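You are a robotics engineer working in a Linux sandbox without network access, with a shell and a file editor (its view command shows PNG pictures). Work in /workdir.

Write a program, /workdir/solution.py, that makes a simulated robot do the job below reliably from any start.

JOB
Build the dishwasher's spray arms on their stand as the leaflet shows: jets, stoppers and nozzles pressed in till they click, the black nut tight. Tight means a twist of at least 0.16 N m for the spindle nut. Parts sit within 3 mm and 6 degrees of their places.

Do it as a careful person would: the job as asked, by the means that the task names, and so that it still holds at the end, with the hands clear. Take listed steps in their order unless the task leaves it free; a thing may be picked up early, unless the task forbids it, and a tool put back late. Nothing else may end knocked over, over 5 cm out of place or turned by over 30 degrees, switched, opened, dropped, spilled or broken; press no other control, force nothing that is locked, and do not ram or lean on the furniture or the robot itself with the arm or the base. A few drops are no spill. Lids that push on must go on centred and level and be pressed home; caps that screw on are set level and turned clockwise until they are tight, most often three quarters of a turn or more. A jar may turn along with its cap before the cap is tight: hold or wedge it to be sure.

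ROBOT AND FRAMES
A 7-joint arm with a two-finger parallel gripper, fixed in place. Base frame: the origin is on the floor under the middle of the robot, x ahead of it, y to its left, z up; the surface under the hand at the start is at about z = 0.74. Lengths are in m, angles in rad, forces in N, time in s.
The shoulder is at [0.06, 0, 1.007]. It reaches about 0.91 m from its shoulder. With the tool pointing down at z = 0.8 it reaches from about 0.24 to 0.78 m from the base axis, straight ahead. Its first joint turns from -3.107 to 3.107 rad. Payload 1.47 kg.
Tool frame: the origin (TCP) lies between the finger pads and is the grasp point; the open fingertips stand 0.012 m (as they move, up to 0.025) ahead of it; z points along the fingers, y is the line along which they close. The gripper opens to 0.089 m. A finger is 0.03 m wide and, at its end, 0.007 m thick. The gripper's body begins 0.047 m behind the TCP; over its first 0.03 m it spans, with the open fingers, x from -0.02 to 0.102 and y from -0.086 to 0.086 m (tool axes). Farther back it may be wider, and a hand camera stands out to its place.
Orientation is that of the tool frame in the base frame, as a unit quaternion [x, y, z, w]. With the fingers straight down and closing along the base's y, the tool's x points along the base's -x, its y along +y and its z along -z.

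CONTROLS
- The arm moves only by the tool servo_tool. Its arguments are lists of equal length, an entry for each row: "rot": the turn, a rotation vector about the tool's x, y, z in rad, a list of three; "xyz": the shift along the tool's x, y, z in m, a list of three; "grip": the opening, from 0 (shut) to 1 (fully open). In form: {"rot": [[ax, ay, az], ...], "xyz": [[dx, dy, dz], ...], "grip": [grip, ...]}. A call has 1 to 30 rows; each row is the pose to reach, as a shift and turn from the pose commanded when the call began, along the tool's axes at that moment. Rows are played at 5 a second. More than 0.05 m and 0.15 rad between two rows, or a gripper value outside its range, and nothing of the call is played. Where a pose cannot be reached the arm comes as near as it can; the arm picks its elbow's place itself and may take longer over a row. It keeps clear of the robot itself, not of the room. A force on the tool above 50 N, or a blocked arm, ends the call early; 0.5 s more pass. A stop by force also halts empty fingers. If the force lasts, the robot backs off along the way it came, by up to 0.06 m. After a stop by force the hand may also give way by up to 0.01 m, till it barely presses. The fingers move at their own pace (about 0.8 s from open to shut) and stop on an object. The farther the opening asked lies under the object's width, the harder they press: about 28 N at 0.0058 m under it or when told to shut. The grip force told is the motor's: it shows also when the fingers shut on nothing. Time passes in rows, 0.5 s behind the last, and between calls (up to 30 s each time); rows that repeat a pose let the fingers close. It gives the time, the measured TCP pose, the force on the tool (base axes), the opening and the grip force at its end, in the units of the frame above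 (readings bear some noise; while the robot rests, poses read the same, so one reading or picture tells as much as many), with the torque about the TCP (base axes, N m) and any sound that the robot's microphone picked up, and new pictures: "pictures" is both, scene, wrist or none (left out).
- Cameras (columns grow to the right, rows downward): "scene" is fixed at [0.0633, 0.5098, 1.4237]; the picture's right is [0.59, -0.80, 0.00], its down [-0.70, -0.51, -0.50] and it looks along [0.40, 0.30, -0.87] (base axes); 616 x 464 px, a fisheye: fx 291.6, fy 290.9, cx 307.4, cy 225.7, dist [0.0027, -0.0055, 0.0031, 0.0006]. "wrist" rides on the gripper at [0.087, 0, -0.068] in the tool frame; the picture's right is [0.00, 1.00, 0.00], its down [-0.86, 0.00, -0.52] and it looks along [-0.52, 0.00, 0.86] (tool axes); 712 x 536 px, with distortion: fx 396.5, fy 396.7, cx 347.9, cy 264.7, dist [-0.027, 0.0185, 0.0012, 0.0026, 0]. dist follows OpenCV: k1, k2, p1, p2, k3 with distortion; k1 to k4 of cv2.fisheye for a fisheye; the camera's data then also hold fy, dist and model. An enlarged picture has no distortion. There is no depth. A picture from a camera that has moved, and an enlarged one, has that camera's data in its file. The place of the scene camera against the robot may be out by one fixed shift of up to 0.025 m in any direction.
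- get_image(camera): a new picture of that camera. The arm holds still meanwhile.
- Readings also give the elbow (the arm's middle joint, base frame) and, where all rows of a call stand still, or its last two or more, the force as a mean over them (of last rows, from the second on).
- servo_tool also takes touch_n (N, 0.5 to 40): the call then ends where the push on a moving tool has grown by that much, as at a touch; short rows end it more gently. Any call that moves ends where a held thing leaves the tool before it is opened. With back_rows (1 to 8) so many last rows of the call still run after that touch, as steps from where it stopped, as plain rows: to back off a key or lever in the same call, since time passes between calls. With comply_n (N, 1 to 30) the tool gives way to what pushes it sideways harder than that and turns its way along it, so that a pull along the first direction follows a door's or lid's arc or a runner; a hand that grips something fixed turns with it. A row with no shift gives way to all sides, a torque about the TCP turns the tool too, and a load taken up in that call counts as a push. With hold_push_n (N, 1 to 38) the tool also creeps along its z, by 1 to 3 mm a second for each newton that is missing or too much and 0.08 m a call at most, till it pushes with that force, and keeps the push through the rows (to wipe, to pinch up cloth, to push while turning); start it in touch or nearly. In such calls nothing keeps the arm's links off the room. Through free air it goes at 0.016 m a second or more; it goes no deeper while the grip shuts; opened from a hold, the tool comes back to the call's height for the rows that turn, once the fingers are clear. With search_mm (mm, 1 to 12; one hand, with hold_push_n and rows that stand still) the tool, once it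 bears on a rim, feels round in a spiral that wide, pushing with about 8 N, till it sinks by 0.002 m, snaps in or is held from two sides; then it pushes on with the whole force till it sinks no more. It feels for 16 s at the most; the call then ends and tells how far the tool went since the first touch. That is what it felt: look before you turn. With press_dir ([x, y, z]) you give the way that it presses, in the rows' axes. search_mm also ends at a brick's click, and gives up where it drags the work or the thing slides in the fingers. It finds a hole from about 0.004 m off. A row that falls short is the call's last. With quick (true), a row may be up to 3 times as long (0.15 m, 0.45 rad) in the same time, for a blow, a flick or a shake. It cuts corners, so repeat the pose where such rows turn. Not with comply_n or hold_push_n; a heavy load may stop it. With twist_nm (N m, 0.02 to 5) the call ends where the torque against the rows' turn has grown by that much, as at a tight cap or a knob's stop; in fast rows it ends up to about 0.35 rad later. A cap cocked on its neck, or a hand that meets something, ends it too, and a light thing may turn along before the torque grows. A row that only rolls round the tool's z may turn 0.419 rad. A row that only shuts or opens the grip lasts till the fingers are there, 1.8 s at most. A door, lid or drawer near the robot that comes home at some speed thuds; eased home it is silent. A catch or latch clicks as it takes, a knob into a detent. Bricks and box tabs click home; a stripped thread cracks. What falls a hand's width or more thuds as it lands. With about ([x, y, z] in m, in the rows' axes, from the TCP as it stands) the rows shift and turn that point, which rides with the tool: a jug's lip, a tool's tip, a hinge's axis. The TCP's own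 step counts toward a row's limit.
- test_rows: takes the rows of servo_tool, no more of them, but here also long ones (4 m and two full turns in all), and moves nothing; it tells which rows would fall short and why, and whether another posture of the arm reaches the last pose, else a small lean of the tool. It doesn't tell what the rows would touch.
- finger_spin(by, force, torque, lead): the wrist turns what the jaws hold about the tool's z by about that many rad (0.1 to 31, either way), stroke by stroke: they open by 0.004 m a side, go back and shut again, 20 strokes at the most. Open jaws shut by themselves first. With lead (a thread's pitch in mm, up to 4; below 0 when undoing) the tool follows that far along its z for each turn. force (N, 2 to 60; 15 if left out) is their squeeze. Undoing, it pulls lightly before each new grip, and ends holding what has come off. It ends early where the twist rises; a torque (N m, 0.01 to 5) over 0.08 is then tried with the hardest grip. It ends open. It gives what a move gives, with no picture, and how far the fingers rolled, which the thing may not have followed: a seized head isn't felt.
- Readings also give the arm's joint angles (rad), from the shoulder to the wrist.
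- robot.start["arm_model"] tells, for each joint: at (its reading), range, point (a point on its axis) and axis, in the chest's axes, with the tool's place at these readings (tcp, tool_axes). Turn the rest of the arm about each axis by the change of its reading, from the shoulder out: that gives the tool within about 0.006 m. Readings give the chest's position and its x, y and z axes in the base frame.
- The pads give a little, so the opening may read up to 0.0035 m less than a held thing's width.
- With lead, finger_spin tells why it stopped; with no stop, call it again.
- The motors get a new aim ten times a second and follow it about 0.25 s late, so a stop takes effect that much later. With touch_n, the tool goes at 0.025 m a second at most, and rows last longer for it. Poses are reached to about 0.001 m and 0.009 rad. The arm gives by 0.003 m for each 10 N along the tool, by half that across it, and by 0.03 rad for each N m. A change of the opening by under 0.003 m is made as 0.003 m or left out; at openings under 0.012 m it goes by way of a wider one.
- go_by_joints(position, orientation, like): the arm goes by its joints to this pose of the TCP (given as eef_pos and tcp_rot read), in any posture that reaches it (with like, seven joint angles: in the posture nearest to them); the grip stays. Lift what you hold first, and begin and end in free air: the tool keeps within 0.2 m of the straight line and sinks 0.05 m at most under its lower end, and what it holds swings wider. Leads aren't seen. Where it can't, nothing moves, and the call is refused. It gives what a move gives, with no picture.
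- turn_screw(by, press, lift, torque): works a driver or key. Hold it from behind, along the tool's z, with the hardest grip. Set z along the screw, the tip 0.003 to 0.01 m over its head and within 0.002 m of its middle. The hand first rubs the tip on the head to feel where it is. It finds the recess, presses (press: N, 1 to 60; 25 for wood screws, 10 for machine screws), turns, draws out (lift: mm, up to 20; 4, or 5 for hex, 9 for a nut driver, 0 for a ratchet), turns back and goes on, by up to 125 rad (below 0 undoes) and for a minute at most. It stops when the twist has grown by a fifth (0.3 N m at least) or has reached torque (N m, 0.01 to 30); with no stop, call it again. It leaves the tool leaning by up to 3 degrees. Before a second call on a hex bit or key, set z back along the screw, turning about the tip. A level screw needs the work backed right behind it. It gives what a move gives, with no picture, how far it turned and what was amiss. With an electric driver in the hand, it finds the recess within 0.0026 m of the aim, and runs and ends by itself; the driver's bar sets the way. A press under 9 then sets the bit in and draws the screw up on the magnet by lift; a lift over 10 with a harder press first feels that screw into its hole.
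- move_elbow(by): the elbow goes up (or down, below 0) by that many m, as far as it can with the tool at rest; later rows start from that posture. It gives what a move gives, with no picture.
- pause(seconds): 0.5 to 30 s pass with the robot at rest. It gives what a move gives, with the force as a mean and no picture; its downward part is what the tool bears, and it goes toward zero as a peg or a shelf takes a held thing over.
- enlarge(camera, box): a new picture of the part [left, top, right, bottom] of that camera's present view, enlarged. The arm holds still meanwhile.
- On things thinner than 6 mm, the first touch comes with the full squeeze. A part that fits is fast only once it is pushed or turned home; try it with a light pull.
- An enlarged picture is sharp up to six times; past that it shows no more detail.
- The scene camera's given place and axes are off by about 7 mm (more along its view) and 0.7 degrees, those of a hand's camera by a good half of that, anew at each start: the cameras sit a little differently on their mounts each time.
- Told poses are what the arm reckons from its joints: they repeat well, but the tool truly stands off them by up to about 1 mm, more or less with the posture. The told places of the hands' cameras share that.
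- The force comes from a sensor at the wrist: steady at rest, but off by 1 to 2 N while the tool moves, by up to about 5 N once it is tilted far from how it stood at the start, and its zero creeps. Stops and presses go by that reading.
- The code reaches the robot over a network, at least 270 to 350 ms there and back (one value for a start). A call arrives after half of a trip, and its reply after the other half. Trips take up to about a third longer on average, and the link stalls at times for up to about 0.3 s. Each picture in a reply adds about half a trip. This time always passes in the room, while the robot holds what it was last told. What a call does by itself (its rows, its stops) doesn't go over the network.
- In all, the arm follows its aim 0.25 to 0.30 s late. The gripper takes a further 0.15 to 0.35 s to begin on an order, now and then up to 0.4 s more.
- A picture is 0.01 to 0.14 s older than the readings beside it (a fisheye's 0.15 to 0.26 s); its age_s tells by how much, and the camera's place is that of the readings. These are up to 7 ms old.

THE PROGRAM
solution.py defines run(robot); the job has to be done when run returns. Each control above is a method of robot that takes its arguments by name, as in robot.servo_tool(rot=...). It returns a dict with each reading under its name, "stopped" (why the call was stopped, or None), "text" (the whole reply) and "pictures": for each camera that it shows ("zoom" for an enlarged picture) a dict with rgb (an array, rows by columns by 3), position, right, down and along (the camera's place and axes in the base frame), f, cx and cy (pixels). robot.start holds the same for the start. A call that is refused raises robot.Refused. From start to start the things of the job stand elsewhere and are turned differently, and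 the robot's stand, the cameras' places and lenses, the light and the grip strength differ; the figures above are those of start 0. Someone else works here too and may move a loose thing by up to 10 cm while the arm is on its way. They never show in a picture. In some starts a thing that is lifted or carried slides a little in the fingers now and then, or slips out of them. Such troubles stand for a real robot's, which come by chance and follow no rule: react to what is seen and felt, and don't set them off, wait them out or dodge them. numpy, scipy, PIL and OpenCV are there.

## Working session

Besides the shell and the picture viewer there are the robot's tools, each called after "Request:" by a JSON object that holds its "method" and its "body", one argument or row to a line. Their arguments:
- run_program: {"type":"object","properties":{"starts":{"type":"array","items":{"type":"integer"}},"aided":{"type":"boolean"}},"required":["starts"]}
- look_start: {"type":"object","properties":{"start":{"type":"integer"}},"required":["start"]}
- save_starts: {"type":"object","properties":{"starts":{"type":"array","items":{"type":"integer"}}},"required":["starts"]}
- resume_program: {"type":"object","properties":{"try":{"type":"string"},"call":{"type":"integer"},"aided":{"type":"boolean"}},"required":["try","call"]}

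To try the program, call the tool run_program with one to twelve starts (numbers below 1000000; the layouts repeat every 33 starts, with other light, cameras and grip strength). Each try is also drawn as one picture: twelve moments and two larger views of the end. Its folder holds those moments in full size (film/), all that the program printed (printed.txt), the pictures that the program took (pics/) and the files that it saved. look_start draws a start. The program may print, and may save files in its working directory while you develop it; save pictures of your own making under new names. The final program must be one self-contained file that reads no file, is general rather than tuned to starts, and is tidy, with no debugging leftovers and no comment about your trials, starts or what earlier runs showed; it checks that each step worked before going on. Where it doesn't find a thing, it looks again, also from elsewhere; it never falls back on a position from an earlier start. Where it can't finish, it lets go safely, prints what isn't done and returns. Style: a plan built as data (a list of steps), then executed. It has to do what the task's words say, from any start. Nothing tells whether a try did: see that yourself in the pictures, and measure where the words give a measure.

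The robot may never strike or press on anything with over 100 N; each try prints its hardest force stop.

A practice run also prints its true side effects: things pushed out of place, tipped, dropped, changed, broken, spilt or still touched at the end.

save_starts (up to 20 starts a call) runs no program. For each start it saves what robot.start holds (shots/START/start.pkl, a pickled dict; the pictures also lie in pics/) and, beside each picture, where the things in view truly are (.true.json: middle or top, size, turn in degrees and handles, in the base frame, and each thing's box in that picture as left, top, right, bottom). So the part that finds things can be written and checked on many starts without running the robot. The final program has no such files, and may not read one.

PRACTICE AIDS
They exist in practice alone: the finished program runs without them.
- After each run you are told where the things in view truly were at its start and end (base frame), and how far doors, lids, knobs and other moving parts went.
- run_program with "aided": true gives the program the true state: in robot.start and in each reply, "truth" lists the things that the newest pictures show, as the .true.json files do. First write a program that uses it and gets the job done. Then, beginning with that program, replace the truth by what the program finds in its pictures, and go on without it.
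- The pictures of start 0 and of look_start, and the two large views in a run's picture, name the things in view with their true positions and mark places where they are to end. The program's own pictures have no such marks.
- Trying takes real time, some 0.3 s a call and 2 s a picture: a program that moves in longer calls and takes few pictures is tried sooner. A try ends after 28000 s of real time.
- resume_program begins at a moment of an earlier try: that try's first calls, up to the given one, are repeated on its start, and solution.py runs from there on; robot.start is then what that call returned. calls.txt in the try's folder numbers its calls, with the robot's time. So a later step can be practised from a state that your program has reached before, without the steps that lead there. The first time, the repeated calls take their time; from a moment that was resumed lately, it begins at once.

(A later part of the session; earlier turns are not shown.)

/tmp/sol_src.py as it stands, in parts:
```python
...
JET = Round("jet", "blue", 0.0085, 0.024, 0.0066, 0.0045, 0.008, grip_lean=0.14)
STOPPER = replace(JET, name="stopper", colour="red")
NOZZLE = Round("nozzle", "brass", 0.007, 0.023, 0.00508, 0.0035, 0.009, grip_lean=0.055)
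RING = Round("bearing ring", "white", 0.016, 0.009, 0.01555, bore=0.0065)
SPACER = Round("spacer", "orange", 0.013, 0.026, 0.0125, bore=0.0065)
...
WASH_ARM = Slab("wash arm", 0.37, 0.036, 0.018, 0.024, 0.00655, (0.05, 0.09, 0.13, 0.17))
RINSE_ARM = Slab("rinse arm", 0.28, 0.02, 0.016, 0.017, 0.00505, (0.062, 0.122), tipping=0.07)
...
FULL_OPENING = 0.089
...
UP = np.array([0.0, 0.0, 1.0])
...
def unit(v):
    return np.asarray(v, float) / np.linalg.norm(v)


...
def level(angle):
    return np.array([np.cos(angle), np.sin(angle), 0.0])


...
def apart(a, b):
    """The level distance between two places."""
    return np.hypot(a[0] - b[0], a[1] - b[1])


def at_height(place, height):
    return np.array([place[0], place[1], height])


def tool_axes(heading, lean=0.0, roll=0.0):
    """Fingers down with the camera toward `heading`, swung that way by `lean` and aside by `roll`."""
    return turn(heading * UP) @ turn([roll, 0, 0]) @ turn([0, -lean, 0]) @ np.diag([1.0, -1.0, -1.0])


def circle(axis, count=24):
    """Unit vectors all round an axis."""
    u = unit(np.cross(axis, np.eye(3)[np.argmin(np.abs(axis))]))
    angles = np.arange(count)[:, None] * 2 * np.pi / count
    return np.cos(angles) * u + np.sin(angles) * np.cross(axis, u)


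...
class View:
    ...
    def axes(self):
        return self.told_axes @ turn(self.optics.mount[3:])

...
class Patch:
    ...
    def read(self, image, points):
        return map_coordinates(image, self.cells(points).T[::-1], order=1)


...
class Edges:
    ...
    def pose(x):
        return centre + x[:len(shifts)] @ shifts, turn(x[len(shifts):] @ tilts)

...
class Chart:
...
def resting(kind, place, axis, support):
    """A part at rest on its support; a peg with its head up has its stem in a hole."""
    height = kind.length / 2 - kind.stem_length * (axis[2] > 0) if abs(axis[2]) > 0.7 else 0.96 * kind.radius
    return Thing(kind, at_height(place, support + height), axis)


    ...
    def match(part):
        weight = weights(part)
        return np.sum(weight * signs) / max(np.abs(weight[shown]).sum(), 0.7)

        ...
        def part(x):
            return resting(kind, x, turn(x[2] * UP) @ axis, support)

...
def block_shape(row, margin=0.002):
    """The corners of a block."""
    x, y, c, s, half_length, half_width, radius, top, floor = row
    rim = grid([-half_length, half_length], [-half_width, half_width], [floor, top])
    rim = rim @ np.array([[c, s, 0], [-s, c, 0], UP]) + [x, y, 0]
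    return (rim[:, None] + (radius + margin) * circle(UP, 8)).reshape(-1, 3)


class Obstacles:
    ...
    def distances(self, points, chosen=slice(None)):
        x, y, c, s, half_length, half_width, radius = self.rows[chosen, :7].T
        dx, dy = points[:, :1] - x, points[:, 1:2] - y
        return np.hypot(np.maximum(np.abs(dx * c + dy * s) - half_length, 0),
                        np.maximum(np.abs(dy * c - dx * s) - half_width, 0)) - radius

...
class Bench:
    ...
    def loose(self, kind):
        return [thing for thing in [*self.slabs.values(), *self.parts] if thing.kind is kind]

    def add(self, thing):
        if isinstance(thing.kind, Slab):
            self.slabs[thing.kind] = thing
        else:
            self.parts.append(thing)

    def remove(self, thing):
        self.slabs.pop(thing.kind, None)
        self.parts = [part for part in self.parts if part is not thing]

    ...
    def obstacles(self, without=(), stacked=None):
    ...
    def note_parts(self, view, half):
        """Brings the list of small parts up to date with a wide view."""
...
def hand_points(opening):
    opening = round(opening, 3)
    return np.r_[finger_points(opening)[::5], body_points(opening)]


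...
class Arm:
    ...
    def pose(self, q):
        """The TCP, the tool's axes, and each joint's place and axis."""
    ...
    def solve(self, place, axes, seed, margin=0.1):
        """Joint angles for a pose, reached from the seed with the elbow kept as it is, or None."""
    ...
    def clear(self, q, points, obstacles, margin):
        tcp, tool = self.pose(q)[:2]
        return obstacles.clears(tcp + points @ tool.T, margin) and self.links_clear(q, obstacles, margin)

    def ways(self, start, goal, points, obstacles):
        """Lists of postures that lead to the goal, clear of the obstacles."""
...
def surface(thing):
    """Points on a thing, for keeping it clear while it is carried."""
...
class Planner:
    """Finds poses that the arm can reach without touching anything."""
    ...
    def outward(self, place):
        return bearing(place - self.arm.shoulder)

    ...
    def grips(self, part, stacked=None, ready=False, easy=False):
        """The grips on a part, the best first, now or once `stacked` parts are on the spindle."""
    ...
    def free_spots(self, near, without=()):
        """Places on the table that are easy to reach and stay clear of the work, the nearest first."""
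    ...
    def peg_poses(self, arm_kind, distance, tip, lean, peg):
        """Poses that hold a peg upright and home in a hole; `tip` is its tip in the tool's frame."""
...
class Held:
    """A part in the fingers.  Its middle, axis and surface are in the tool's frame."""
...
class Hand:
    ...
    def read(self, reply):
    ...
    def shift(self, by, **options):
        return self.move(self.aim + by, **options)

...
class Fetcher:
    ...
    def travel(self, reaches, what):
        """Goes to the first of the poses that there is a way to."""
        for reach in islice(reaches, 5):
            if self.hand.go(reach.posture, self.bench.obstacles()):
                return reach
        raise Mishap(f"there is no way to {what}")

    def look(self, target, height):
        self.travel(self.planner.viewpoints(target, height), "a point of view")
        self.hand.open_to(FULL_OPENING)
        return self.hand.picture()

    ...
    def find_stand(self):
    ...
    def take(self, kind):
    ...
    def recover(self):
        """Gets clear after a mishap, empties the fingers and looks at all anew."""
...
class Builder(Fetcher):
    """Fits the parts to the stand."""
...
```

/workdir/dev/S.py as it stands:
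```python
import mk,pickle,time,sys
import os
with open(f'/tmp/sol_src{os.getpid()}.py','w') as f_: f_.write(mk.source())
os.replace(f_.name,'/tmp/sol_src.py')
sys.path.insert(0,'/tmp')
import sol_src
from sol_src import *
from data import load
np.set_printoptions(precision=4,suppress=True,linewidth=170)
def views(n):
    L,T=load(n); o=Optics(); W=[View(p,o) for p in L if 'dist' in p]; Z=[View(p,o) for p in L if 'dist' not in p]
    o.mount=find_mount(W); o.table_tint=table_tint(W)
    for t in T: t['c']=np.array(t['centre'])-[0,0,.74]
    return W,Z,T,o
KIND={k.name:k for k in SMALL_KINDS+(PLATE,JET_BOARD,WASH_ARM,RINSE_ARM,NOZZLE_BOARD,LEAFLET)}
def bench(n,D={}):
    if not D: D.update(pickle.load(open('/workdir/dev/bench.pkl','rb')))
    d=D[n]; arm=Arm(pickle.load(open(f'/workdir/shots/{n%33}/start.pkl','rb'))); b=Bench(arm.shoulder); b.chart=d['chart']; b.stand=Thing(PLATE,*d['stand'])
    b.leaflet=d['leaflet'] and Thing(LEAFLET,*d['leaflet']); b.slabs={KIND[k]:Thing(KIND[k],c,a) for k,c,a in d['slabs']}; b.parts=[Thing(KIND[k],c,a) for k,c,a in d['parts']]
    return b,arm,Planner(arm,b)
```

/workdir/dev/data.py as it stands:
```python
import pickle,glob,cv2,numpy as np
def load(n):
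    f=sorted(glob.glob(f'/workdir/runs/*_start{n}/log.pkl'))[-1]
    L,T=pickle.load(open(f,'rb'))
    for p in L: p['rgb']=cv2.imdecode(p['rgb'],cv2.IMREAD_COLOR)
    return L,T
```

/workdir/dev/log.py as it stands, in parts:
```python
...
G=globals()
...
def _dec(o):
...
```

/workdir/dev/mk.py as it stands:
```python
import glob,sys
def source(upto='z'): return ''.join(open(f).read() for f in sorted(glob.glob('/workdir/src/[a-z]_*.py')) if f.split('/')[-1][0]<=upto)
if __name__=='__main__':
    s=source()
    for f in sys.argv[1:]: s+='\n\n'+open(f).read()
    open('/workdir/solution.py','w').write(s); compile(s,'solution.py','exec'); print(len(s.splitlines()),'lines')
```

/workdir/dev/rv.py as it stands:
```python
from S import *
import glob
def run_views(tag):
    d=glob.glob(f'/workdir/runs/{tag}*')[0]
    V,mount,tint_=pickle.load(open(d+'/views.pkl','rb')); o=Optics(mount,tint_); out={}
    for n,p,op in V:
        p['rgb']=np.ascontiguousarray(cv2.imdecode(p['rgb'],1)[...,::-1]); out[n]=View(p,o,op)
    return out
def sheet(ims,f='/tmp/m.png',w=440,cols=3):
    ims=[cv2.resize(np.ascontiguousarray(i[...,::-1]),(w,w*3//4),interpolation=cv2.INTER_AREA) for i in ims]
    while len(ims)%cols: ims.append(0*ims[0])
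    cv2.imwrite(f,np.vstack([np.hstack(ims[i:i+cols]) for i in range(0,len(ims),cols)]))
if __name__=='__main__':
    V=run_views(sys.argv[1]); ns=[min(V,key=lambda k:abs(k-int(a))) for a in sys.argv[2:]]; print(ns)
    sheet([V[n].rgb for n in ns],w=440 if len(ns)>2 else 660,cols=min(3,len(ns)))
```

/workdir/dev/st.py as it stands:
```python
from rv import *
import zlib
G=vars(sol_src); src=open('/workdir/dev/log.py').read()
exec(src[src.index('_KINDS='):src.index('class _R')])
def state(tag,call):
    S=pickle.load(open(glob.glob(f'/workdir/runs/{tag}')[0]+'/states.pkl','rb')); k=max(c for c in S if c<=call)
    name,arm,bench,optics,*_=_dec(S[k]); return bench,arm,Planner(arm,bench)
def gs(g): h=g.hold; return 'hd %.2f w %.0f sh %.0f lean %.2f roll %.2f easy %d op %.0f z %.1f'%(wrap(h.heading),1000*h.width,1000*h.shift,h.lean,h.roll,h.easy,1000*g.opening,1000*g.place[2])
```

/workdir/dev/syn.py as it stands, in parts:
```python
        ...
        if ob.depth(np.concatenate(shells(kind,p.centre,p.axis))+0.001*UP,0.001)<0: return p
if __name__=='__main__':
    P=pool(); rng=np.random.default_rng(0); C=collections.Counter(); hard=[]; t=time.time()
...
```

```bash
cd /workdir/dev; export OMP_NUM_THREADS=1; cat > carry.py <<'E'
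from st import *
import re,os
np.set_printoptions(precision=3,suppress=True,linewidth=200)
def cases(tag):
    S=pickle.load(open(f'/workdir/runs/{tag}/states.pkl','rb'))
    for c in S:
        name=S[c][0]; m=re.match(r'press a (\w+) into the (\w+) arm at (\S+)',name)
        if not m: continue
        _,arm,b,*_=_dec(S[c]); pl=Planner(arm,b)
        peg={'jet':JET,'stopper':STOPPER,'nozzle':NOZZLE}[m[1]]; ak=WASH_ARM if m[2]=='wash' else RINSE_ARM; d=float(m[3])
        for p in sorted(b.loose(peg),key=lambda p:apart(p.centre,b.stand.centre)):
            g=next(pl.grips(p,ready=True),None)
            if g is not None: break
        else: continue
        held=Held(p,g,(p.centre-g.place)@g.axes*[1,0,1],unit(p.axis@g.axes*[1,0,1]),(surface(p)-g.place)@g.axes)
        b.remove(p); R=pl.peg_poses(ak,d,held.foot,held.upright_lean,peg)
        yield name,b,arm,pl,g,held,R
from st import _dec
def edge(b):
    t=b.chart.table; return (cv2.distanceTransform(t,cv2.DIST_L2,5)-cv2.distanceTransform(1-t,cv2.DIST_L2,5))*b.chart.patch.cell
def track(arm,q0,way,held):
    Q=[q0,*way]; out=[]
    for a,c in zip(Q,Q[1:]):
        for q in np.linspace(a,c,2+int(np.abs(c-a).max()/0.05))[1:]:
            p,A=arm.pose(q)[:2]; out.append(p+A@held.centre)
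    return np.array(out)
if __name__=='__main__':
  ims=[]
  for tag in sys.argv[1:]:
    im=None
    for name,b,arm,pl,g,held,R in cases(tag):
        way=next(arm.ways(g.posture,R[0].posture,np.r_[hand_points(0.017),held.points],b.obstacles()),None)
        if way is None: print(name,'none'); continue
        T=track(arm,g.posture,way,held); E=b.chart.patch.read(edge(b).astype(np.float32),T)
        print(tag[4:],name[8:12],name[-8:-2],'z mean %.3f max %.3f'%(T[:,2].mean(),T[:,2].max()),'edge min %.3f'%E.min(),'len %.2f'%np.linalg.norm(np.diff(T,axis=0),axis=1).sum(),len(way),len(T))
        px=lambda P:np.int32((np.asarray(P)[...,:2]-b.chart.patch.centre[:2])/b.chart.patch.cell+b.chart.patch.half)
        if im is None:
            im=np.dstack([b.chart.table*90]*3).astype(np.uint8)
            for r in b.obstacles().rows: cv2.polylines(im,[cv2.convexHull(px(block_shape(r,0)))],True,(200,200,200))
            cv2.circle(im,tuple(map(int,px(arm.shoulder))),8,(255,0,0),-1)
        for a,c,z in zip(px(T),px(T)[1:],T[:,2]): cv2.line(im,tuple(map(int,a)),tuple(map(int,c)),(0,int(np.clip(255-(z-.06)*1500,0,255)),int(np.clip((z-.06)*2500,0,255))),1)
    ims.append(im[60:-60,60:-60][::-1])
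  cv2.imwrite('/tmp/m.png',np.hstack(ims))
E
python3 carry.py 044_start88 044_start96 044_start100
```

```text
start88 jet  -0.050 z mean 0.086 max 0.101 edge min 0.042 len 0.21 4 84
start88 jet  +0.050 z mean 0.078 max 0.101 edge min 0.061 len 0.35 4 104
start88 jet  -0.090 z mean 0.080 max 0.101 edge min 0.045 len 0.28 2 48
start88 jet  +0.090 z mean 0.157 max 0.201 edge min 0.123 len 0.77 4 49
start96 jet  -0.050 z mean 0.082 max 0.101 edge min 0.034 len 0.26 2 51
start96 jet  +0.050 z mean 0.096 max 0.151 edge min 0.026 len 0.38 4 44
start96 jet  -0.090 z mean 0.077 max 0.101 edge min 0.035 len 0.24 4 112
start96 jet  +0.090 z mean 0.083 max 0.101 edge min 0.046 len 0.35 2 51
start96 jet  -0.130 z mean 0.084 max 0.101 edge min 0.102 len 0.26 4 88
start96 stop -0.170 z mean 0.073 max 0.101 edge min -0.004 len 0.30 2 36
start96 nozz -0.062 z mean 0.128 max 0.192 edge min 0.091 len 0.23 6 89
start96 nozz +0.062 z mean 0.163 max 0.242 edge min 0.045 len 0.62 3 37
start96 nozz -0.122 z mean 0.087 max 0.142 edge min 0.075 len 0.38 4 90
start100 jet  -0.050 z mean 0.162 max 0.239 edge min 0.133 len 0.46 2 57
start100 jet  +0.050 z mean 0.115 max 0.168 edge min 0.095 len 0.43 5 81
start100 jet  -0.090 z mean 0.079 max 0.101 edge min 0.094 len 0.32 4 110
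start100 stop -0.170 z mean 0.081 max 0.101 edge min 0.029 len 0.29 4 104
start100 nozz -0.062 z mean 0.172 max 0.242 edge min 0.130 len 0.40 6 93
start100 nozz +0.062 z mean 0.196 max 0.242 edge min 0.055 len 0.54 6 111
```

View /tmp/m.png

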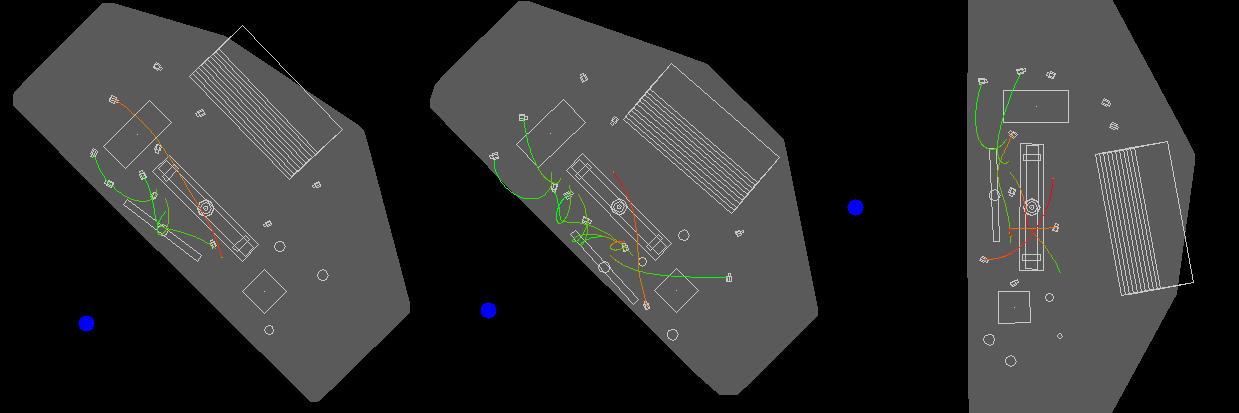

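```bash
cd /workdir/dev; export OMP_NUM_THREADS=1; awk '$1>=320 && $1<=360' ../runs/044_start104/log.txt | cut -c1-200; echo; awk '$1>=150 && $1<=185' ../runs/044_start94/log.txt | cut -c1-200; echo;  awk '$1>=155 && $1<=190' ../runs/044_start103/log.txt | cut -c1-200; python3 - <<'E'
from rv import *
A=run_views('044_start104'); B=run_views('044_start94'); 
ka=[k for k in A if 315<k<352]; kb=[k for k in B if 150<k<183]; print(ka,kb)
E
```

```text
322   refit jet [265.8 459.7  16.2] [ 0.  -0.5  0. ] 0.03 [0.89]
326   refit jet [265.8 459.2  16.2] [0. 0. 0.] 0.0 []
327  grip jet [265.8 459.2  16.2] [-0.44 -0.9   0.  ] ready False lean 0.0 roll 0.0 shift 0.009 op 0.025 easy w 20.6
328     mv [266.4 466.   34.7] d [ 0.1 -0.3  0.1] F [ 0.4  0.3 -0.7] T [0.   0.06 0.  ] o 25.2 
329     mv [266.4 465.9  34.9] d [ 0.1 -0.4  0.3] F [ 0.2  0.4 -0.5] T [-0.01  0.03  0.01] o 19.6 
330     mv [265.9 466.1  72.1] d [ 0.   0.  -0.8] F [ 0.   0.4 -2.5] T [ 0.04  0.04 -0.01] o 16.8 touch
332 MISHAP the jet catches on something
345  survey ['jet board', 'rinse arm', 'nozzle board'] True 0 {'jet': 1, 'stopper': 2, 'nozzle': 4, 'spacer': 1, 'bearing ring': 1, 'spindle nut': 1}
348   refit jet [270.  463.1  16.2] [ 0.2 -0.3  0. ] -0.01 [0.94]
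351   refit jet [270.2 462.7  16.2] [-0.5 -0.9  0. ] 0.0 [0.93]
352  grip jet [269.7 461.8  16.2] [-0.15 -0.99  0.  ] ready False lean 0.0 roll 0.0 shift -0.009 op 0.027 easy w 20.6
353     mv [273.2 467.4  36.2] d [-0.1 -0.6 -0.3] F [-0.1  0.1  0.1] T [ 0.03 -0.01 -0.01] o 27.1 
354     mv [273.1 467.4  36.4] d [-0.2 -0.6 -0.2] F [0.  0.1 0.2] T [ 0.01  0.   -0.02] o 19.6 
355     mv [273.2 467.3  96.6] d [-0.1 -0.7  0.1] F [0.3 0.3 0.1] T [-0.02  0.05  0.01] o 16.8 
358     mv [182.7 386.5  28. ] d [0.  0.  0.4] F [0.2 0.5 1.2] T [0.02 0.04 0.01] o 16.8 touch

151   refit jet [115.5 411.7   8.2] [ 0.1 -0.1  0. ] 0.01 [0.97]
155   refit jet [115.6 411.6   8.2] [-0.6  0.9  0. ] 0.03 [0.96]
156  grip jet [115.  412.5   8.2] [ 0.86 -0.51  0.  ] ready True lean -0.14 roll 0.0 shift -0.015 op 0.027 easy w 17.0
157     mv [129.  404.5  30.9] d [0.  0.  0.1] F [0.  0.  0.3] T [ 0.01 -0.03 -0.01] o 26.7 touch
160     mv [129.4 401.6  28.3] d [ 0.8 -1.1  0.3] F [0.2 0.2 0.1] T [ 0.   -0.01 -0.01] o 27.3 
161     mv [129.4 401.5  28.2] d [ 0.8 -1.2  0.2] F [0.3 0.1 0.2] T [ 0.   -0.01 -0.01] o 0.0 
162 MISHAP the fingers missed the jet
175  survey ['jet board', 'rinse arm', 'nozzle board'] True 0 {'jet': 4, 'stopper': 2, 'nozzle': 4, 'spacer': 1, 'bearing ring': 1, 'spindle nut': 1}
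178   refit jet [162.9 329.3   8.2] [ 0.2 -0.1  0. ] 0.0 [0.97]
181   refit jet [163.  329.2   8.2] [0.6 1.2 0. ] -0.01 [0.95]
182  grip jet [163.6 330.4   8.2] [-0.63 -0.77  0.  ] ready True lean -0.14 roll 0.0 shift -0.015 op 0.027 easy w 17.0
183     mv [153.4 317.7  28.3] d [0.3 0.2 0.4] F [ 0.5 -0.4  0.3] T [0.03 0.02 0.01] o 26.4 
184     mv [153.3 317.3  28. ] d [ 0.2 -0.2  0.1] F [ 0.4 -0.4  0.3] T [0.02 0.   0.01] o 16.8 
185     mv [153.5 317.6  87.8] d [ 0.4  0.1 -0.1] F [ 0.1 -0.5 -0.2] T [ 0.04 -0.04 -0.01] o 16.8 

156 STEP press a jet into the wash arm at -0.090 m 282s
163   refit jet [381.6 482.7   8.2] [ 0.1 -0.3  0. ] -0.03 [0.97]
167 MISHAP the jet isn't where it was
167   refit jet [381.7 482.5   8.2] [0. 0. 0.] 0.0 [-0.71]
180  survey ['jet board', 'rinse arm', 'nozzle board'] True 0 {'jet': 4, 'stopper': 2, 'nozzle': 4, 'spacer': 1, 'bearing ring': 1, 'spindle nut': 1}
183   refit jet [185.9 339.    8.2] [ 0.4 -0.2  0. ] -0.0 [0.97]
187   refit jet [186.2 338.8   8.2] [-1.3  0.1  0. ] 0.01 [0.95]
188  grip jet [184.9 338.9   8.2] [1.   0.01 0.  ] ready True lean -0.14 roll 0.0 shift -0.015 op 0.027 easy w 17.0
189     mv [202.2 339.   27.1] d [0. 0. 0.] F [-0.4  0.1  0.1] T [-0.05 -0.02  0.  ] o 26.9 touch
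[321, 322, 326, 337, 339, 341, 343, 345, 347, 348, 351] [151, 155, 167, 169, 171, 173, 175, 177, 178, 181]
```

```bash
cd /workdir/dev; export OMP_NUM_THREADS=1; python3 - <<'E'
import json,glob
f=glob.glob('/workdir/shots/0/pics/*scene*.true.json')[0]; print(json.load(open(f))[:2] if isinstance(json.load(open(f)),list) else str(json.load(open(f)))[:600])
E
cat > x7.py <<'E'
def _truth(robot,name):
    r=robot.get_image(camera='wrist'); T=r['truth']
    T=T if isinstance(T,list) else sum((v if isinstance(v,list) else [v] for v in T.values()),[])
    return [np.array(t['middle'])-[0,0,.74] for t in T if name in str(t.get('name',t.get('thing',''))) and 'board' not in str(t.get('name','')) and 'middle' in t]
def _run(robot):
    b=Builder(robot); G['_B']=b; b.find_stand(); h=b.hand; bench=b.bench
    rng=np.random.default_rng(int(1e4*abs(h.joints[0]))+int(1e4*bench.parts[0].centre[0]))
    t=bench.chart.table; D=cv2.distanceTransform(t,cv2.DIST_L2,5)*bench.chart.patch.cell
    for i in range(22):
        kind=(JET,NOZZLE,STOPPER,NOZZLE,JET,SPACER,JET,RING)[i%8]
        try:
            held=b.take(kind)
            z=rng.choice([0.07,0.13,0.22]); lean=rng.uniform(0,1.3) if kind.stem else 0
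            spots=[s for s in islice(b.planner.free_spots(bench.stand.centre+0.2*bench.stand.across+rng.choice([-.4,.4])*bench.stand.axis),400)]
            ob=bench.obstacles()
            spots.sort(key=lambda s:-min(bench.chart.patch.read(D,s[None])[0],0.2)-2*min(ob.distances(s[None]).min(),0.08))
            def reaches():
                for s in spots[:30]:
                    A=tool_axes(b.planner.outward(s),lean); yield from b.planner.reaches(at_height(s,z)-A@held.centre,A,0.02,ob,0*UP)
            b.travel(reaches(),'drop')
            before=[p.centre for p in bench.loose(kind)]
            d=level(rng.uniform(0,7)); at=h.place+h.axes@held.centre
            h.shift(-0.04*d); h.held=None
            op=(h.opening+0.012)/FULL_OPENING
            robot.servo_tool(rot=[[0,0,0]]*6,xyz=[((0.016*(k+1)*d)@h.aim_axes).tolist() for k in range(6)],grip=[op]*6)
            h.aim=h.aim+0.096*d; h.asked=op*FULL_OPENING; h.read(robot.pause(seconds=2)); h.shift(0.05*UP)
            b.look(at,0.5)
            P=[p for p in _truth(robot,kind.name.split()[-1]) if all(apart(p,q)>0.012 for q in before)]
            p=min(P,key=lambda p:apart(p,at)) if P else None
            print('DROP',kind.name.split()[-1],'z %.2f lean %.1f'%(z,lean),'roll',None if p is None else '%.3f z %.3f'%(apart(p,at),p[2]),flush=True)
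            if p is not None and p[2]>0: bench.add(resting(kind,p,level(0) if kind.stem else UP,0.0)); bench.note_parts(b.look(p,0.3),0.25)
        except Mishap as e:
            print('mishap',e)
            try: b.recover()
            except Mishap: pass
E
python3 mk.py log.py x7.py
```

```text
{'time_s': 0.0, 'things': [{'name': 'bearing ring', 'centre': [0.57, 0.134, 0.744], 'size': [0.032, 0.032, 0.009], 'yaw': 30.0, 'tilt': 0, 'foot_top_z': [0.74, 0.749], 'box': [508, 286, 519, 299]}, {'name': 'wash arm', 'centre': [0.553, 0.374, 0.749], 'size': [0.37, 0.048, 0.018], 'yaw': 138.0, 'tilt': 0, 'foot_top_z': [0.74, 0.758], 'box': [384, 235, 499, 275]}, {'name': 'spacer', 'centre': [0.778, 0.053, 0.753], 'size': [0.026, 0.026, 0.026], 'yaw': -165.0, 'tilt': 0, 'foot_top_z': [0.74, 0.766], 'box': [540, 246, 551, 257]}, {'name': 'rinse arm', 'centre': [0.358, 0.278, 0.748], 'size': [0.
2302 lines
```

```bash
cd /workdir/dev; python3 - <<'E'
s=open('x7.py').read()
a=s.index('    T=T if isinstance'); b=s.index('def _run')
s=s[:a]+'''    if isinstance(T,dict): T=T.get('things') or T.get('wrist')
    if isinstance(T,dict): T=T['things']
    return [np.array(t['centre'])-[0,0,.74] for t in T if t['name'].endswith(name) and 'centre' in t]
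'''+s[b:]
open('x7.py','w').write(s)
E
python3 mk.py log.py x7.py
```

```text
2303 lines
```

Request:
{"method": "run_program", "body": {
  "starts": [33,34,35,36],
  "aided": true
}}

```text
start 33: the program ran to its end; ended at 1323 s after 740 calls; force stops 0; side effects: wa jet2 on the floor; picture: runs/045_start33/film.png
truly, at the start (base frame, m): bearing ring middle [0.57, 0.134, 0.744], turned 30.0 degrees; wash arm middle [0.553, 0.374, 0.749], turned 138.0 degrees; spacer middle [0.778, 0.053, 0.753], turned -165.0 degrees; rinse arm middle [0.358, 0.278, 0.748], turned -39.0 degrees; bearing ring middle [0.676, -0.085, 0.744], turned -159.0 degrees; wash jet middle [0.363, 0.656, 0.749], turned 111.0 degrees; wash jet middle [0.481, 0.358, 0.748], turned 26.0 degrees; wash jet middle [0.121, 0.415, 0.748], turned 146.0 degrees; wash jet middle [0.4, 0.37, 0.756], turned -100.0 degrees; wash jet middle [0.419, 0.544, 0.748], turned 75.0 degrees; flush stopper middle [0.208, 0.682, 0.748], turned -154.0 degrees; flush stopper middle [0.383, 0.452, 0.748], turned -178.0 degrees; rinse nozzle middle [0.721, -0.045, 0.747], turned 98.0 degrees; rinse nozzle middle [0.424, 0.099, 0.747], turned -21.0 degrees; rinse nozzle middle [0.73, 0.212, 0.747], turned -33.0 degrees; rinse nozzle middle [0.765, 0.121, 0.747], turned -88.0 degrees
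truly, at the end (base frame, m): bearing ring middle [0.409, 0.57, 0.744], turned 172.0 degrees; wash arm middle [0.553, 0.374, 0.749], turned 138.0 degrees; spacer middle [0.142, 0.649, 0.753], turned 21.0 degrees; rinse arm middle [0.358, 0.278, 0.748], turned -39.0 degrees; bearing ring middle [0.676, -0.085, 0.744], turned -159.0 degrees; wash jet middle [0.363, 0.656, 0.749], turned 111.0 degrees; wash jet middle [0.174, 0.768, 0.749], turned 158.0 degrees; wash jet middle [0.147, 0.704, 0.749], turned -9.0 degrees; flush stopper middle [0.053, 0.659, 0.752], turned -158.0 degrees; flush stopper middle [0.257, 0.876, 0.749], turned 159.0 degrees; rinse nozzle middle [0.055, 0.808, 0.747], turned -8.0 degrees; spindle nut middle [0.621, 0.184, 0.75], turned -37.0 degrees; jet board middle [0.247, 0.53, 0.747], turned -45.0 degrees; soaking tub middle [0.353, 0.962, 0.795], turned -30.0 degrees
DROP jet z 0.13 lean 0.2 roll 0.152 z 0.009
DROP nozzle z 0.07 lean 0.7 roll 0.058 z 0.007
DROP stopper z 0.07 lean 0.2 roll 0.051 z 0.009
DROP nozzle z 0.22 lean 0.8 roll 0.234 z 0.007
DROP jet z 0.07 lean 1.0 roll 0.141 z 0.009
DROP spacer z 0.07 lean 0.0 roll 0.025 z 0.013
DROP jet z 0.13 lean 0.2 roll 0.031 z 0.009
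DROP ring z 0.22 lean 0.0 roll 0.016 z 0.004
DROP jet z 0.07 lean 0.9 roll 0.135 z 0.009
DROP nozzle z 0.13 lean 0.6 roll 0.170 z 0.007
DROP stopper z 0.13 lean 1.2 roll 0.033 z 0.012
DROP nozzle z 0.07 lean 0.2 roll 0.137 z 0.011
DROP jet z 0.13 lean 0.2 roll 0.097 z 0.008
DROP spacer z 0.13 lean 0.0 roll 0.019 z 0.013
DROP jet z 0.22 lean 0.4 roll 0.081 z 0.009
DROP ring z 0.22 lean 0.0 roll 0.013 z 0.004
DROP jet z 0.07 lean 0.6 roll 0.033 z 0.009
DROP nozzle z 0.13 lean 1.2 roll 0.200 z 0.007
DROP stopper z 0.13 lean 0.7 roll 0.248 z 0.009
DROP nozzle z 0.13 lean 0.3 roll 0.250 z 0.007
DROP jet z 0.07 lean 0.6 roll 0.065 z 0.009
DROP spacer z 0.22 lean 0.0 roll 0.034 z 0.013

start 34: the program ran to its end; ended at 1435 s after 810 calls; force stops 0; side effects: none; picture: runs/045_start34/film.png
truly, at the start (base frame, m): bearing ring middle [0.459, -0.397, 0.744], turned 88.0 degrees; wash arm middle [0.702, 0.05, 0.749], turned -86.0 degrees; spacer middle [0.642, -0.271, 0.753], turned 99.0 degrees; rinse arm middle [0.478, 0.034, 0.748], turned -88.0 degrees; bearing ring middle [0.527, -0.16, 0.744], turned 145.0 degrees; wash jet middle [0.53, 0.043, 0.748], turned 160.0 degrees; wash jet middle [0.618, 0.068, 0.756], turned -38.0 degrees; wash jet middle [0.532, 0.216, 0.748], turned 49.0 degrees; wash jet middle [0.837, 0.24, 0.748], turned -29.0 degrees; wash jet middle [0.558, 0.406, 0.748], turned 13.0 degrees; wash jet middle [0.813, 0.311, 0.748], turned -32.0 degrees; flush stopper middle [0.646, 0.395, 0.748], turned 162.0 degrees; flush stopper middle [0.443, 0.375, 0.748], turned 3.0 degrees; rinse nozzle middle [0.622, -0.004, 0.755], turned -47.0 degrees; rinse nozzle middle [0.538, -0.227, 0.747], turned -158.0 degrees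; rinse nozzle middle [0.668, -0.386, 0.747], turned -38.0 degrees
truly, at the end (base frame, m): bearing ring middle [0.459, -0.397, 0.744], turned 88.0 degrees; wash arm middle [0.702, 0.05, 0.749], turned -86.0 degrees; spacer middle [0.827, -0.166, 0.753], turned 32.0 degrees; rinse arm middle [0.478, 0.034, 0.748], turned -88.0 degrees; bearing ring middle [0.685, -0.242, 0.744], turned 138.0 degrees; wash jet middle [0.607, -0.472, 0.752], turned -126.0 degrees; wash jet middle [0.681, -0.312, 0.749], turned -91.0 degrees; wash jet middle [0.638, -0.396, 0.749], turned 116.0 degrees; wash jet middle [0.816, -0.197, 0.749], turned 177.0 degrees; flush stopper middle [0.683, -0.172, 0.749], turned 67.0 degrees; rinse nozzle middle [0.68, -0.49, 0.747], turned 36.0 degrees; rinse nozzle middle [0.662, -0.453, 0.747], turned 43.0 degrees; rinse nozzle middle [0.746, -0.22, 0.747], turned -115.0 degrees; rinse nozzle middle [0.714, -0.235, 0.747], turned 156.0 degrees; spindle nut middle [0.524, -0.464, 0.75], turned 136.0 degrees; nozzle board middle [0.535, -0.3, 0.747], turned -90.0 degrees
DROP jet z 0.13 lean 1.2 roll 0.053 z 0.009
DROP nozzle z 0.13 lean 0.3 roll 0.151 z 0.011
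DROP stopper z 0.13 lean 1.3 roll 0.024 z 0.012
DROP nozzle z 0.13 lean 0.5 roll 0.135 z 0.007
DROP jet z 0.13 lean 0.4 roll 0.058 z 0.009
mishap the fingers missed the spacer
DROP jet z 0.22 lean 1.2 roll 0.018 z 0.009
DROP ring z 0.13 lean 0.0 roll 0.019 z 0.004
DROP jet z 0.13 lean 0.6 roll 0.077 z 0.012
DROP nozzle z 0.07 lean 0.7 roll 0.097 z 0.007
DROP stopper z 0.07 lean 0.4 roll 0.161 z 0.009
DROP nozzle z 0.07 lean 1.2 roll 0.113 z 0.007
DROP jet z 0.22 lean 1.0 roll 0.050 z 0.009
DROP spacer z 0.22 lean 0.0 roll 0.120 z 0.013
DROP jet z 0.22 lean 0.1 roll 0.030 z 0.009
DROP ring z 0.13 lean 0.0 roll 0.039 z 0.004
DROP jet z 0.13 lean 0.0 roll 0.043 z 0.009
DROP nozzle z 0.22 lean 0.2 roll 0.065 z 0.007
DROP stopper z 0.22 lean 0.8 roll 0.135 z 0.009
DROP nozzle z 0.07 lean 0.3 roll 0.076 z 0.007
DROP jet z 0.07 lean 0.8 roll 0.137 z 0.009
mishap the fingers find no room at the spacer

start 35: the program ran to its end; ended at 1196 s after 675 calls; force stops 0; side effects: wa jet3 on the floor; wa jet7 on the floor; picture: runs/045_start35/film.png
truly, at the start (base frame, m): bearing ring middle [0.657, 0.22, 0.744], turned -59.0 degrees; wash arm middle [0.394, 0.445, 0.749], turned -46.0 degrees; spacer middle [0.401, 0.224, 0.753], turned -81.0 degrees; rinse arm middle [0.227, 0.303, 0.748], turned -44.0 degrees; bearing ring middle [0.716, 0.319, 0.744], turned -98.0 degrees; wash jet middle [0.269, 0.651, 0.748], turned -65.0 degrees; wash jet middle [0.242, 0.619, 0.748], turned 151.0 degrees; wash jet middle [0.349, 0.449, 0.748], turned -151.0 degrees; wash jet middle [0.209, 0.552, 0.752], turned 59.0 degrees; wash jet middle [0.15, 0.738, 0.748], turned 88.0 degrees; wash jet middle [-0.015, 0.535, 0.748], turned -41.0 degrees; flush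 stopper middle [0.039, 0.46, 0.748], turned 23.0 degrees; flush stopper middle [0.243, 0.406, 0.756], turned 146.0 degrees; rinse nozzle middle [0.381, 0.305, 0.755], turned -130.0 degrees; rinse nozzle middle [0.581, 0.201, 0.747], turned -31.0 degrees; rinse nozzle middle [0.198, 0.263, 0.747], turned -63.0 degrees
truly, at the end (base frame, m): bearing ring middle [0.67, 0.226, 0.744], turned -36.0 degrees; wash arm middle [0.394, 0.445, 0.749], turned -46.0 degrees; spacer middle [0.587, 0.189, 0.753], turned -86.0 degrees; rinse arm middle [0.227, 0.303, 0.748], turned -44.0 degrees; bearing ring middle [0.716, 0.319, 0.744], turned -98.0 degrees; wash jet middle [0.629, 0.138, 0.749], turned 108.0 degrees; wash jet middle [0.727, 0.034, 0.752], turned 126.0 degrees; wash jet middle [0.15, 0.738, 0.748], turned 88.0 degrees; flush stopper middle [0.599, 0.353, 0.752], turned 22.0 degrees; rinse nozzle middle [0.786, 0.171, 0.747], turned 104.0 degrees; rinse nozzle middle [0.709, 0.126, 0.747], turned -36.0 degrees; rinse nozzle middle [0.724, 0.109, 0.747], turned 109.0 degrees; rinse nozzle middle [0.678, 0.286, 0.747], turned -57.0 degrees; spindle nut middle [0.571, 0.012, 0.75], turned 62.0 degrees; nozzle board middle [0.484, 0.131, 0.747], turned -45.0 degrees; leaflet middle [0.553, 0.544, 0.873], turned -45.0 degrees
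DROP jet z 0.22 lean 0.8 roll 0.376 z 0.009
DROP nozzle z 0.13 lean 0.9 roll 0.116 z 0.007
DROP stopper z 0.07 lean 0.8 roll 0.149 z 0.009
DROP nozzle z 0.13 lean 0.5 roll 0.034 z 0.007
DROP jet z 0.13 lean 1.3 roll 0.046 z 0.012
DROP spacer z 0.07 lean 0.0 roll 0.058 z 0.013
DROP jet z 0.22 lean 0.9 roll 0.653 z -0.731
DROP ring z 0.07 lean 0.0 roll 0.025 z 0.004
DROP jet z 0.22 lean 0.9 roll 0.048 z 0.009
DROP nozzle z 0.13 lean 0.4 roll None
mishap the fingers missed the stopper
DROP nozzle z 0.07 lean 0.1 roll 0.015 z 0.007
DROP jet z 0.13 lean 0.2 roll 0.009 z 0.009
DROP spacer z 0.13 lean 0.0 roll 0.070 z 0.013
DROP jet z 0.13 lean 0.2 roll 0.073 z 0.009
DROP ring z 0.22 lean 0.0 roll 0.016 z 0.004
DROP jet z 0.22 lean 0.3 roll 0.072 z 0.012
DROP nozzle z 0.13 lean 1.2 roll 0.210 z 0.007
DROP stopper z 0.13 lean 0.2 roll 0.119 z 0.012
DROP nozzle z 0.13 lean 0.6 roll None
mishap the jet isn't where it was
DROP spacer z 0.07 lean 0.0 roll 0.058 z 0.013

start 36: the program ran to its end; ended at 1238 s after 683 calls; force stops 0; side effects: none; picture: runs/045_start36/film.png
truly, at the start (base frame, m): bearing ring middle [0.623, 0.317, 0.744], turned -79.0 degrees; wash arm middle [0.326, 0.52, 0.749], turned -52.0 degrees; spacer middle [0.609, 0.432, 0.753], turned 161.0 degrees; rinse arm middle [0.199, 0.336, 0.748], turned -43.0 degrees; bearing ring middle [0.584, 0.217, 0.744], turned 9.0 degrees; wash jet middle [0.134, 0.468, 0.749], turned -164.0 degrees; wash jet middle [-0.004, 0.517, 0.749], turned 13.0 degrees; wash jet middle [-0.007, 0.487, 0.749], turned -85.0 degrees; wash jet middle [0.338, 0.626, 0.748], turned 86.0 degrees; wash jet middle [0.257, 0.696, 0.748], turned -143.0 degrees; wash jet middle [0.245, 0.495, 0.756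], turned -106.0 degrees; flush stopper middle [-0.087, 0.664, 0.748], turned 80.0 degrees; flush stopper middle [0.039, 0.559, 0.748], turned 67.0 degrees; rinse nozzle middle [0.433, 0.071, 0.747], turned -148.0 degrees; rinse nozzle middle [0.153, 0.291, 0.747], turned -142.0 degrees; rinse nozzle middle [0.032, 0.454, 0.747], turned 80.0 degrees
truly, at the end (base frame, m): bearing ring middle [0.651, 0.259, 0.744], turned -45.0 degrees; wash arm middle [0.326, 0.52, 0.749], turned -52.0 degrees; spacer middle [0.715, 0.08, 0.753], turned 14.0 degrees; rinse arm middle [0.199, 0.336, 0.748], turned -43.0 degrees; bearing ring middle [0.53, 0.261, 0.744], turned -23.0 degrees; wash jet middle [0.695, 0.403, 0.749], turned 122.0 degrees; wash jet middle [0.666, 0.177, 0.749], turned -89.0 degrees; wash jet middle [0.737, 0.196, 0.749], turned -83.0 degrees; wash jet middle [0.554, 0.429, 0.748], turned -10.0 degrees; wash jet middle [0.257, 0.696, 0.748], turned -143.0 degrees; wash jet middle [0.589, 0.381, 0.749], turned 104.0 degrees; flush stopper middle [0.505, 0.359, 0.749], turned 123.0 degrees; flush stopper middle [0.792, 0.252, 0.752], turned 53.0 degrees; rinse nozzle middle [0.668, 0.149, 0.747], turned 124.0 degrees; rinse nozzle middle [0.551, 0.111, 0.747], turned 94.0 degrees; rinse nozzle middle [0.709, 0.269, 0.747], turned 88.0 degrees
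DROP jet z 0.07 lean 1.0 roll 0.077 z 0.009
DROP nozzle z 0.13 lean 0.1 roll 0.030 z 0.007
DROP stopper z 0.22 lean 0.6 roll 0.117 z 0.012
DROP nozzle z 0.07 lean 0.6 roll 0.056 z 0.007
DROP jet z 0.07 lean 1.1 roll 0.052 z 0.009
DROP spacer z 0.22 lean 0.0 roll 0.039 z 0.013
DROP jet z 0.07 lean 1.2 roll 0.053 z 0.009
DROP ring z 0.22 lean 0.0 roll 0.009 z 0.004
DROP jet z 0.13 lean 0.4 roll 0.086 z 0.009
DROP nozzle z 0.07 lean 0.2 roll None
mishap the part slipped out of the fingers
mishap there is no way to a point of view
DROP jet z 0.07 lean 0.7 roll 0.114 z 0.009
DROP spacer z 0.07 lean 0.0 roll 0.018 z 0.013
DROP jet z 0.13 lean 0.4 roll 0.073 z 0.009
DROP ring z 0.13 lean 0.0 roll 0.025 z 0.016
DROP jet z 0.07 lean 1.1 roll 0.021 z 0.009
DROP nozzle z 0.22 lean 0.4 roll 0.093 z 0.007
DROP stopper z 0.07 lean 1.2 roll 0.015 z 0.009
DROP nozzle z 0.07 lean 1.1 roll 0.021 z 0.007
DROP jet z 0.22 lean 1.0 roll 0.109 z 0.009
DROP spacer z 0.22 lean 0.0 roll 0.196 z 0.013
```

```bash
cd /workdir/dev; export OMP_NUM_THREADS=1; cat > carry2.py <<'E'
from carry import *
import sol_src
def room(b):
    p=b.chart.patch; ok=np.uint8((b.chart.table>0)&(np.hypot(*(p.points-b.shoulder)[...,:2].transpose(2,0,1))<0.84))
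    return cv2.distanceTransform(ok,cv2.DIST_L2,5)*p.cell
def risk(b,D,T):
    e=b.chart.patch.read(D,T); return 0.45*np.exp(-e/(0.04+0.33*T[:,2]))
def vias(arm,start,goal,b):
    (a,_),(c,_)=arm.pose(start)[:2],arm.pose(goal)[:2]
    for share,inland,z in product((0.3,0.65,1.0),(0.0,0.05,0.1,0.16),(0.1,0.14,0.18,0.23)):
        m=a+share*(c-a); via=at_height(m+inland*b.stand.across,z)
        route=[]
        for s in (0.0,0.33,0.67,1.0):
            q=start+s*(goal-start); route.append(arm.solve(via,arm.pose(q)[1],q,0.05))
        if all(q is not None for q in route):
            yield route
            yield route[1:3]
            yield route[1:]
            yield route[:3]
def free(arm,way,points,ob,margin):
    for a,b in zip(way,way[1:]):
        count=2+int(np.abs(b-a).max()/0.03)
        for s in np.random.default_rng(0).permutation(np.linspace(0,1,count)[1:]):
            if not arm.clear(a+s*(b-a),points,ob,margin): return False
    return True
if __name__=='__main__':
  out=[]
  for tag in sys.argv[1:]:
    for name,b,arm,pl,g,held,R in cases(tag):
        D=room(b); pts=np.r_[hand_points(0.017),held.points]; ob=b.obstacles(); row=[]
        for standoffs in ((0.085,0.0),(0.0,)):
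            sol_src.PEG_STANDOFFS=standoffs
            m=re.match(r'press a (\w+) into the (\w+) arm at (\S+)',name)
            R=pl.peg_poses(WASH_ARM if m[2]=='wash' else RINSE_ARM,float(m[3]),held.foot,held.upright_lean,held.part.kind)
            way=next(arm.ways(g.posture,R[0].posture,pts,ob),None)
            r=risk(b,D,track(arm,g.posture,way,held)); row+=[r.mean(),r.sum()]
        t=time.time(); goal=R[0].posture
        margin = next((m for m in (0.03, 0.02, 0.012, 0.006) if all(arm.clear(q, pts, ob, m + 0.002) for q in (g.posture, goal))), 0.003)
        C=[(risk(b,D,track(arm,g.posture,rt+[goal],held)),rt) for rt in vias(arm,g.posture,goal,b)]+[(r,None)]
        for k,(r,rt) in enumerate(sorted(C,key=lambda c:c[0].sum())):
            if rt is None or free(arm,[g.posture,*rt,goal],pts,ob,margin): break
        row+=[r.mean(),r.sum()]; out.append(row)
        print(tag[4:],name[8:12],name[-8:-2],np.array(row),k,len(C),None if rt is None else (len(rt),np.round(arm.pose(rt[0])[0][2],2)),margin,'%.1fs'%(time.time()-t),flush=True)
  print(np.mean(out,0))
E
grep -n "sol_src" S.py | head -3; python3 carry2.py 044_start88 044_start96 044_start100 044_start102
```

```text
3:with open(f'/tmp/sol_src{os.getpid()}.py','w') as f_: f_.write(mk.source())
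4:os.replace(f_.name,'/tmp/sol_src.py')
6:import sol_src
start88 jet  -0.050 [ 0.167 14.066  0.098  8.231  0.031  2.568] 41 193 (2, np.float64(0.18)) 0.02 1.3s
start88 jet  +0.050 [ 0.121 12.61   0.111 12.534  0.111 12.534] 182 185 None 0.02 2.6s
start88 jet  -0.090 [0.159 7.65  0.079 3.947 0.025 1.363] 11 189 (2, np.float64(0.14)) 0.02 0.9s
start88 jet  +0.090 [0.069 3.38  0.035 1.566 0.015 0.908] 3 97 (2, np.float64(0.1)) 0.02 0.7s
start96 jet  -0.050 [0.17  8.683 0.13  7.152 0.063 3.196] 121 169 (3, np.float64(0.18)) 0.012 0.9s
start96 jet  +0.050 [0.183 8.048 0.116 5.341 0.077 4.224] 164 185 (3, np.float64(0.23)) 0.02 1.3s
start96 jet  -0.090 [ 0.169 18.91   0.101 11.293  0.034  3.78 ] 60 193 (3, np.float64(0.18)) 0.02 1.6s
start96 jet  +0.090 [0.148 7.572 0.12  6.931 0.034 2.097] 53 153 (3, np.float64(0.18)) 0.02 0.9s
start96 jet  -0.130 [0.078 6.891 0.042 3.657 0.015 1.338] 3 189 (2, np.float64(0.1)) 0.02 1.4s
start96 stop -0.170 [0.276 9.938 0.134 6.152 0.026 1.217] 0 193 (2, np.float64(0.1)) 0.02 0.8s
start96 nozz -0.062 [ 0.123 10.987  0.156  5.764  0.061  3.072] 131 189 (4, np.float64(0.23)) 0.02 1.1s
start96 nozz +0.062 [0.125 4.641 0.141 5.348 0.036 1.907] 35 121 (3, np.float64(0.18)) 0.02 0.9s
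start96 nozz -0.122 [0.089 7.971 0.114 5.249 0.063 3.19 ] 52 133 (3, np.float64(0.23)) 0.02 1.5s
start100 jet  -0.050 [0.063 3.573 0.033 2.101 0.023 1.351] 16 81 (3, np.float64(0.14)) 0.02 0.9s
start100 jet  +0.050 [0.105 8.517 0.098 8.256 0.098 8.256] 150 153 None 0.02 1.0s
start100 jet  -0.090 [0.083 9.182 0.048 5.51  0.022 2.415] 5 89 (2, np.float64(0.1)) 0.02 0.9s
start100 stop -0.170 [ 0.208 21.669  0.084  9.198  0.03   3.471] 12 193 (3, np.float64(0.1)) 0.02 1.7s
start100 nozz -0.062 [ 0.087  8.065  0.115 11.177  0.061  5.154] 63 109 (2, np.float64(0.23)) 0.02 1.6s
start100 nozz +0.062 [ 0.114 12.672  0.136 15.634  0.038  3.952] 31 129 (2, np.float64(0.18)) 0.02 1.4s
start102 jet  -0.050 [0.184 6.809 0.084 4.476 0.043 2.107] 111 193 (3, np.float64(0.18)) 0.02 1.1s
start102 jet  +0.050 [0.078 3.508 0.039 1.806 0.035 1.29 ] 88 169 (3, np.float64(0.14)) 0.006 2.6s
start102 jet  -0.090 [0.064 2.354 0.043 2.475 0.014 0.685] 3 141 (2, np.float64(0.1)) 0.02 0.8s
start102 jet  +0.090 [0.087 4.942 0.11  6.503 0.068 4.072] 53 93 (3, np.float64(0.23)) 0.02 1.4s
start102 jet  -0.130 [0.244 9.992 0.125 6.617 0.032 1.986] 23 189 (3, np.float64(0.14)) 0.02 0.9s
start102 stop -0.170 [ 0.099 10.451  0.057  6.15   0.024  2.852] 21 193 (4, np.float64(0.14)) 0.02 1.4s
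start102 stop +0.170 [0.11  5.921 0.085 3.583 0.085 3.583] 13 25 None 0.02 0.9s
start102 nozz -0.062 [ 0.324 10.683  0.339 12.558  0.191  7.433] 171 193 (2, np.float64(0.23)) 0.02 0.8s
start102 nozz +0.062 [ 0.143  9.022  0.16  10.061  0.033  2.19 ] 40 145 (3, np.float64(0.18)) 0.02 0.9s
start102 nozz -0.122 [0.183 4.935 0.16  5.752 0.028 1.768] 10 193 (4, np.float64(0.1)) 0.02 0.7s
start102 nozz +0.122 [0.057 5.958 0.055 5.672 0.055 5.672] 0 1 None 0.02 0.4s
[0.137 8.653 0.105 6.69  0.049 3.321]
```

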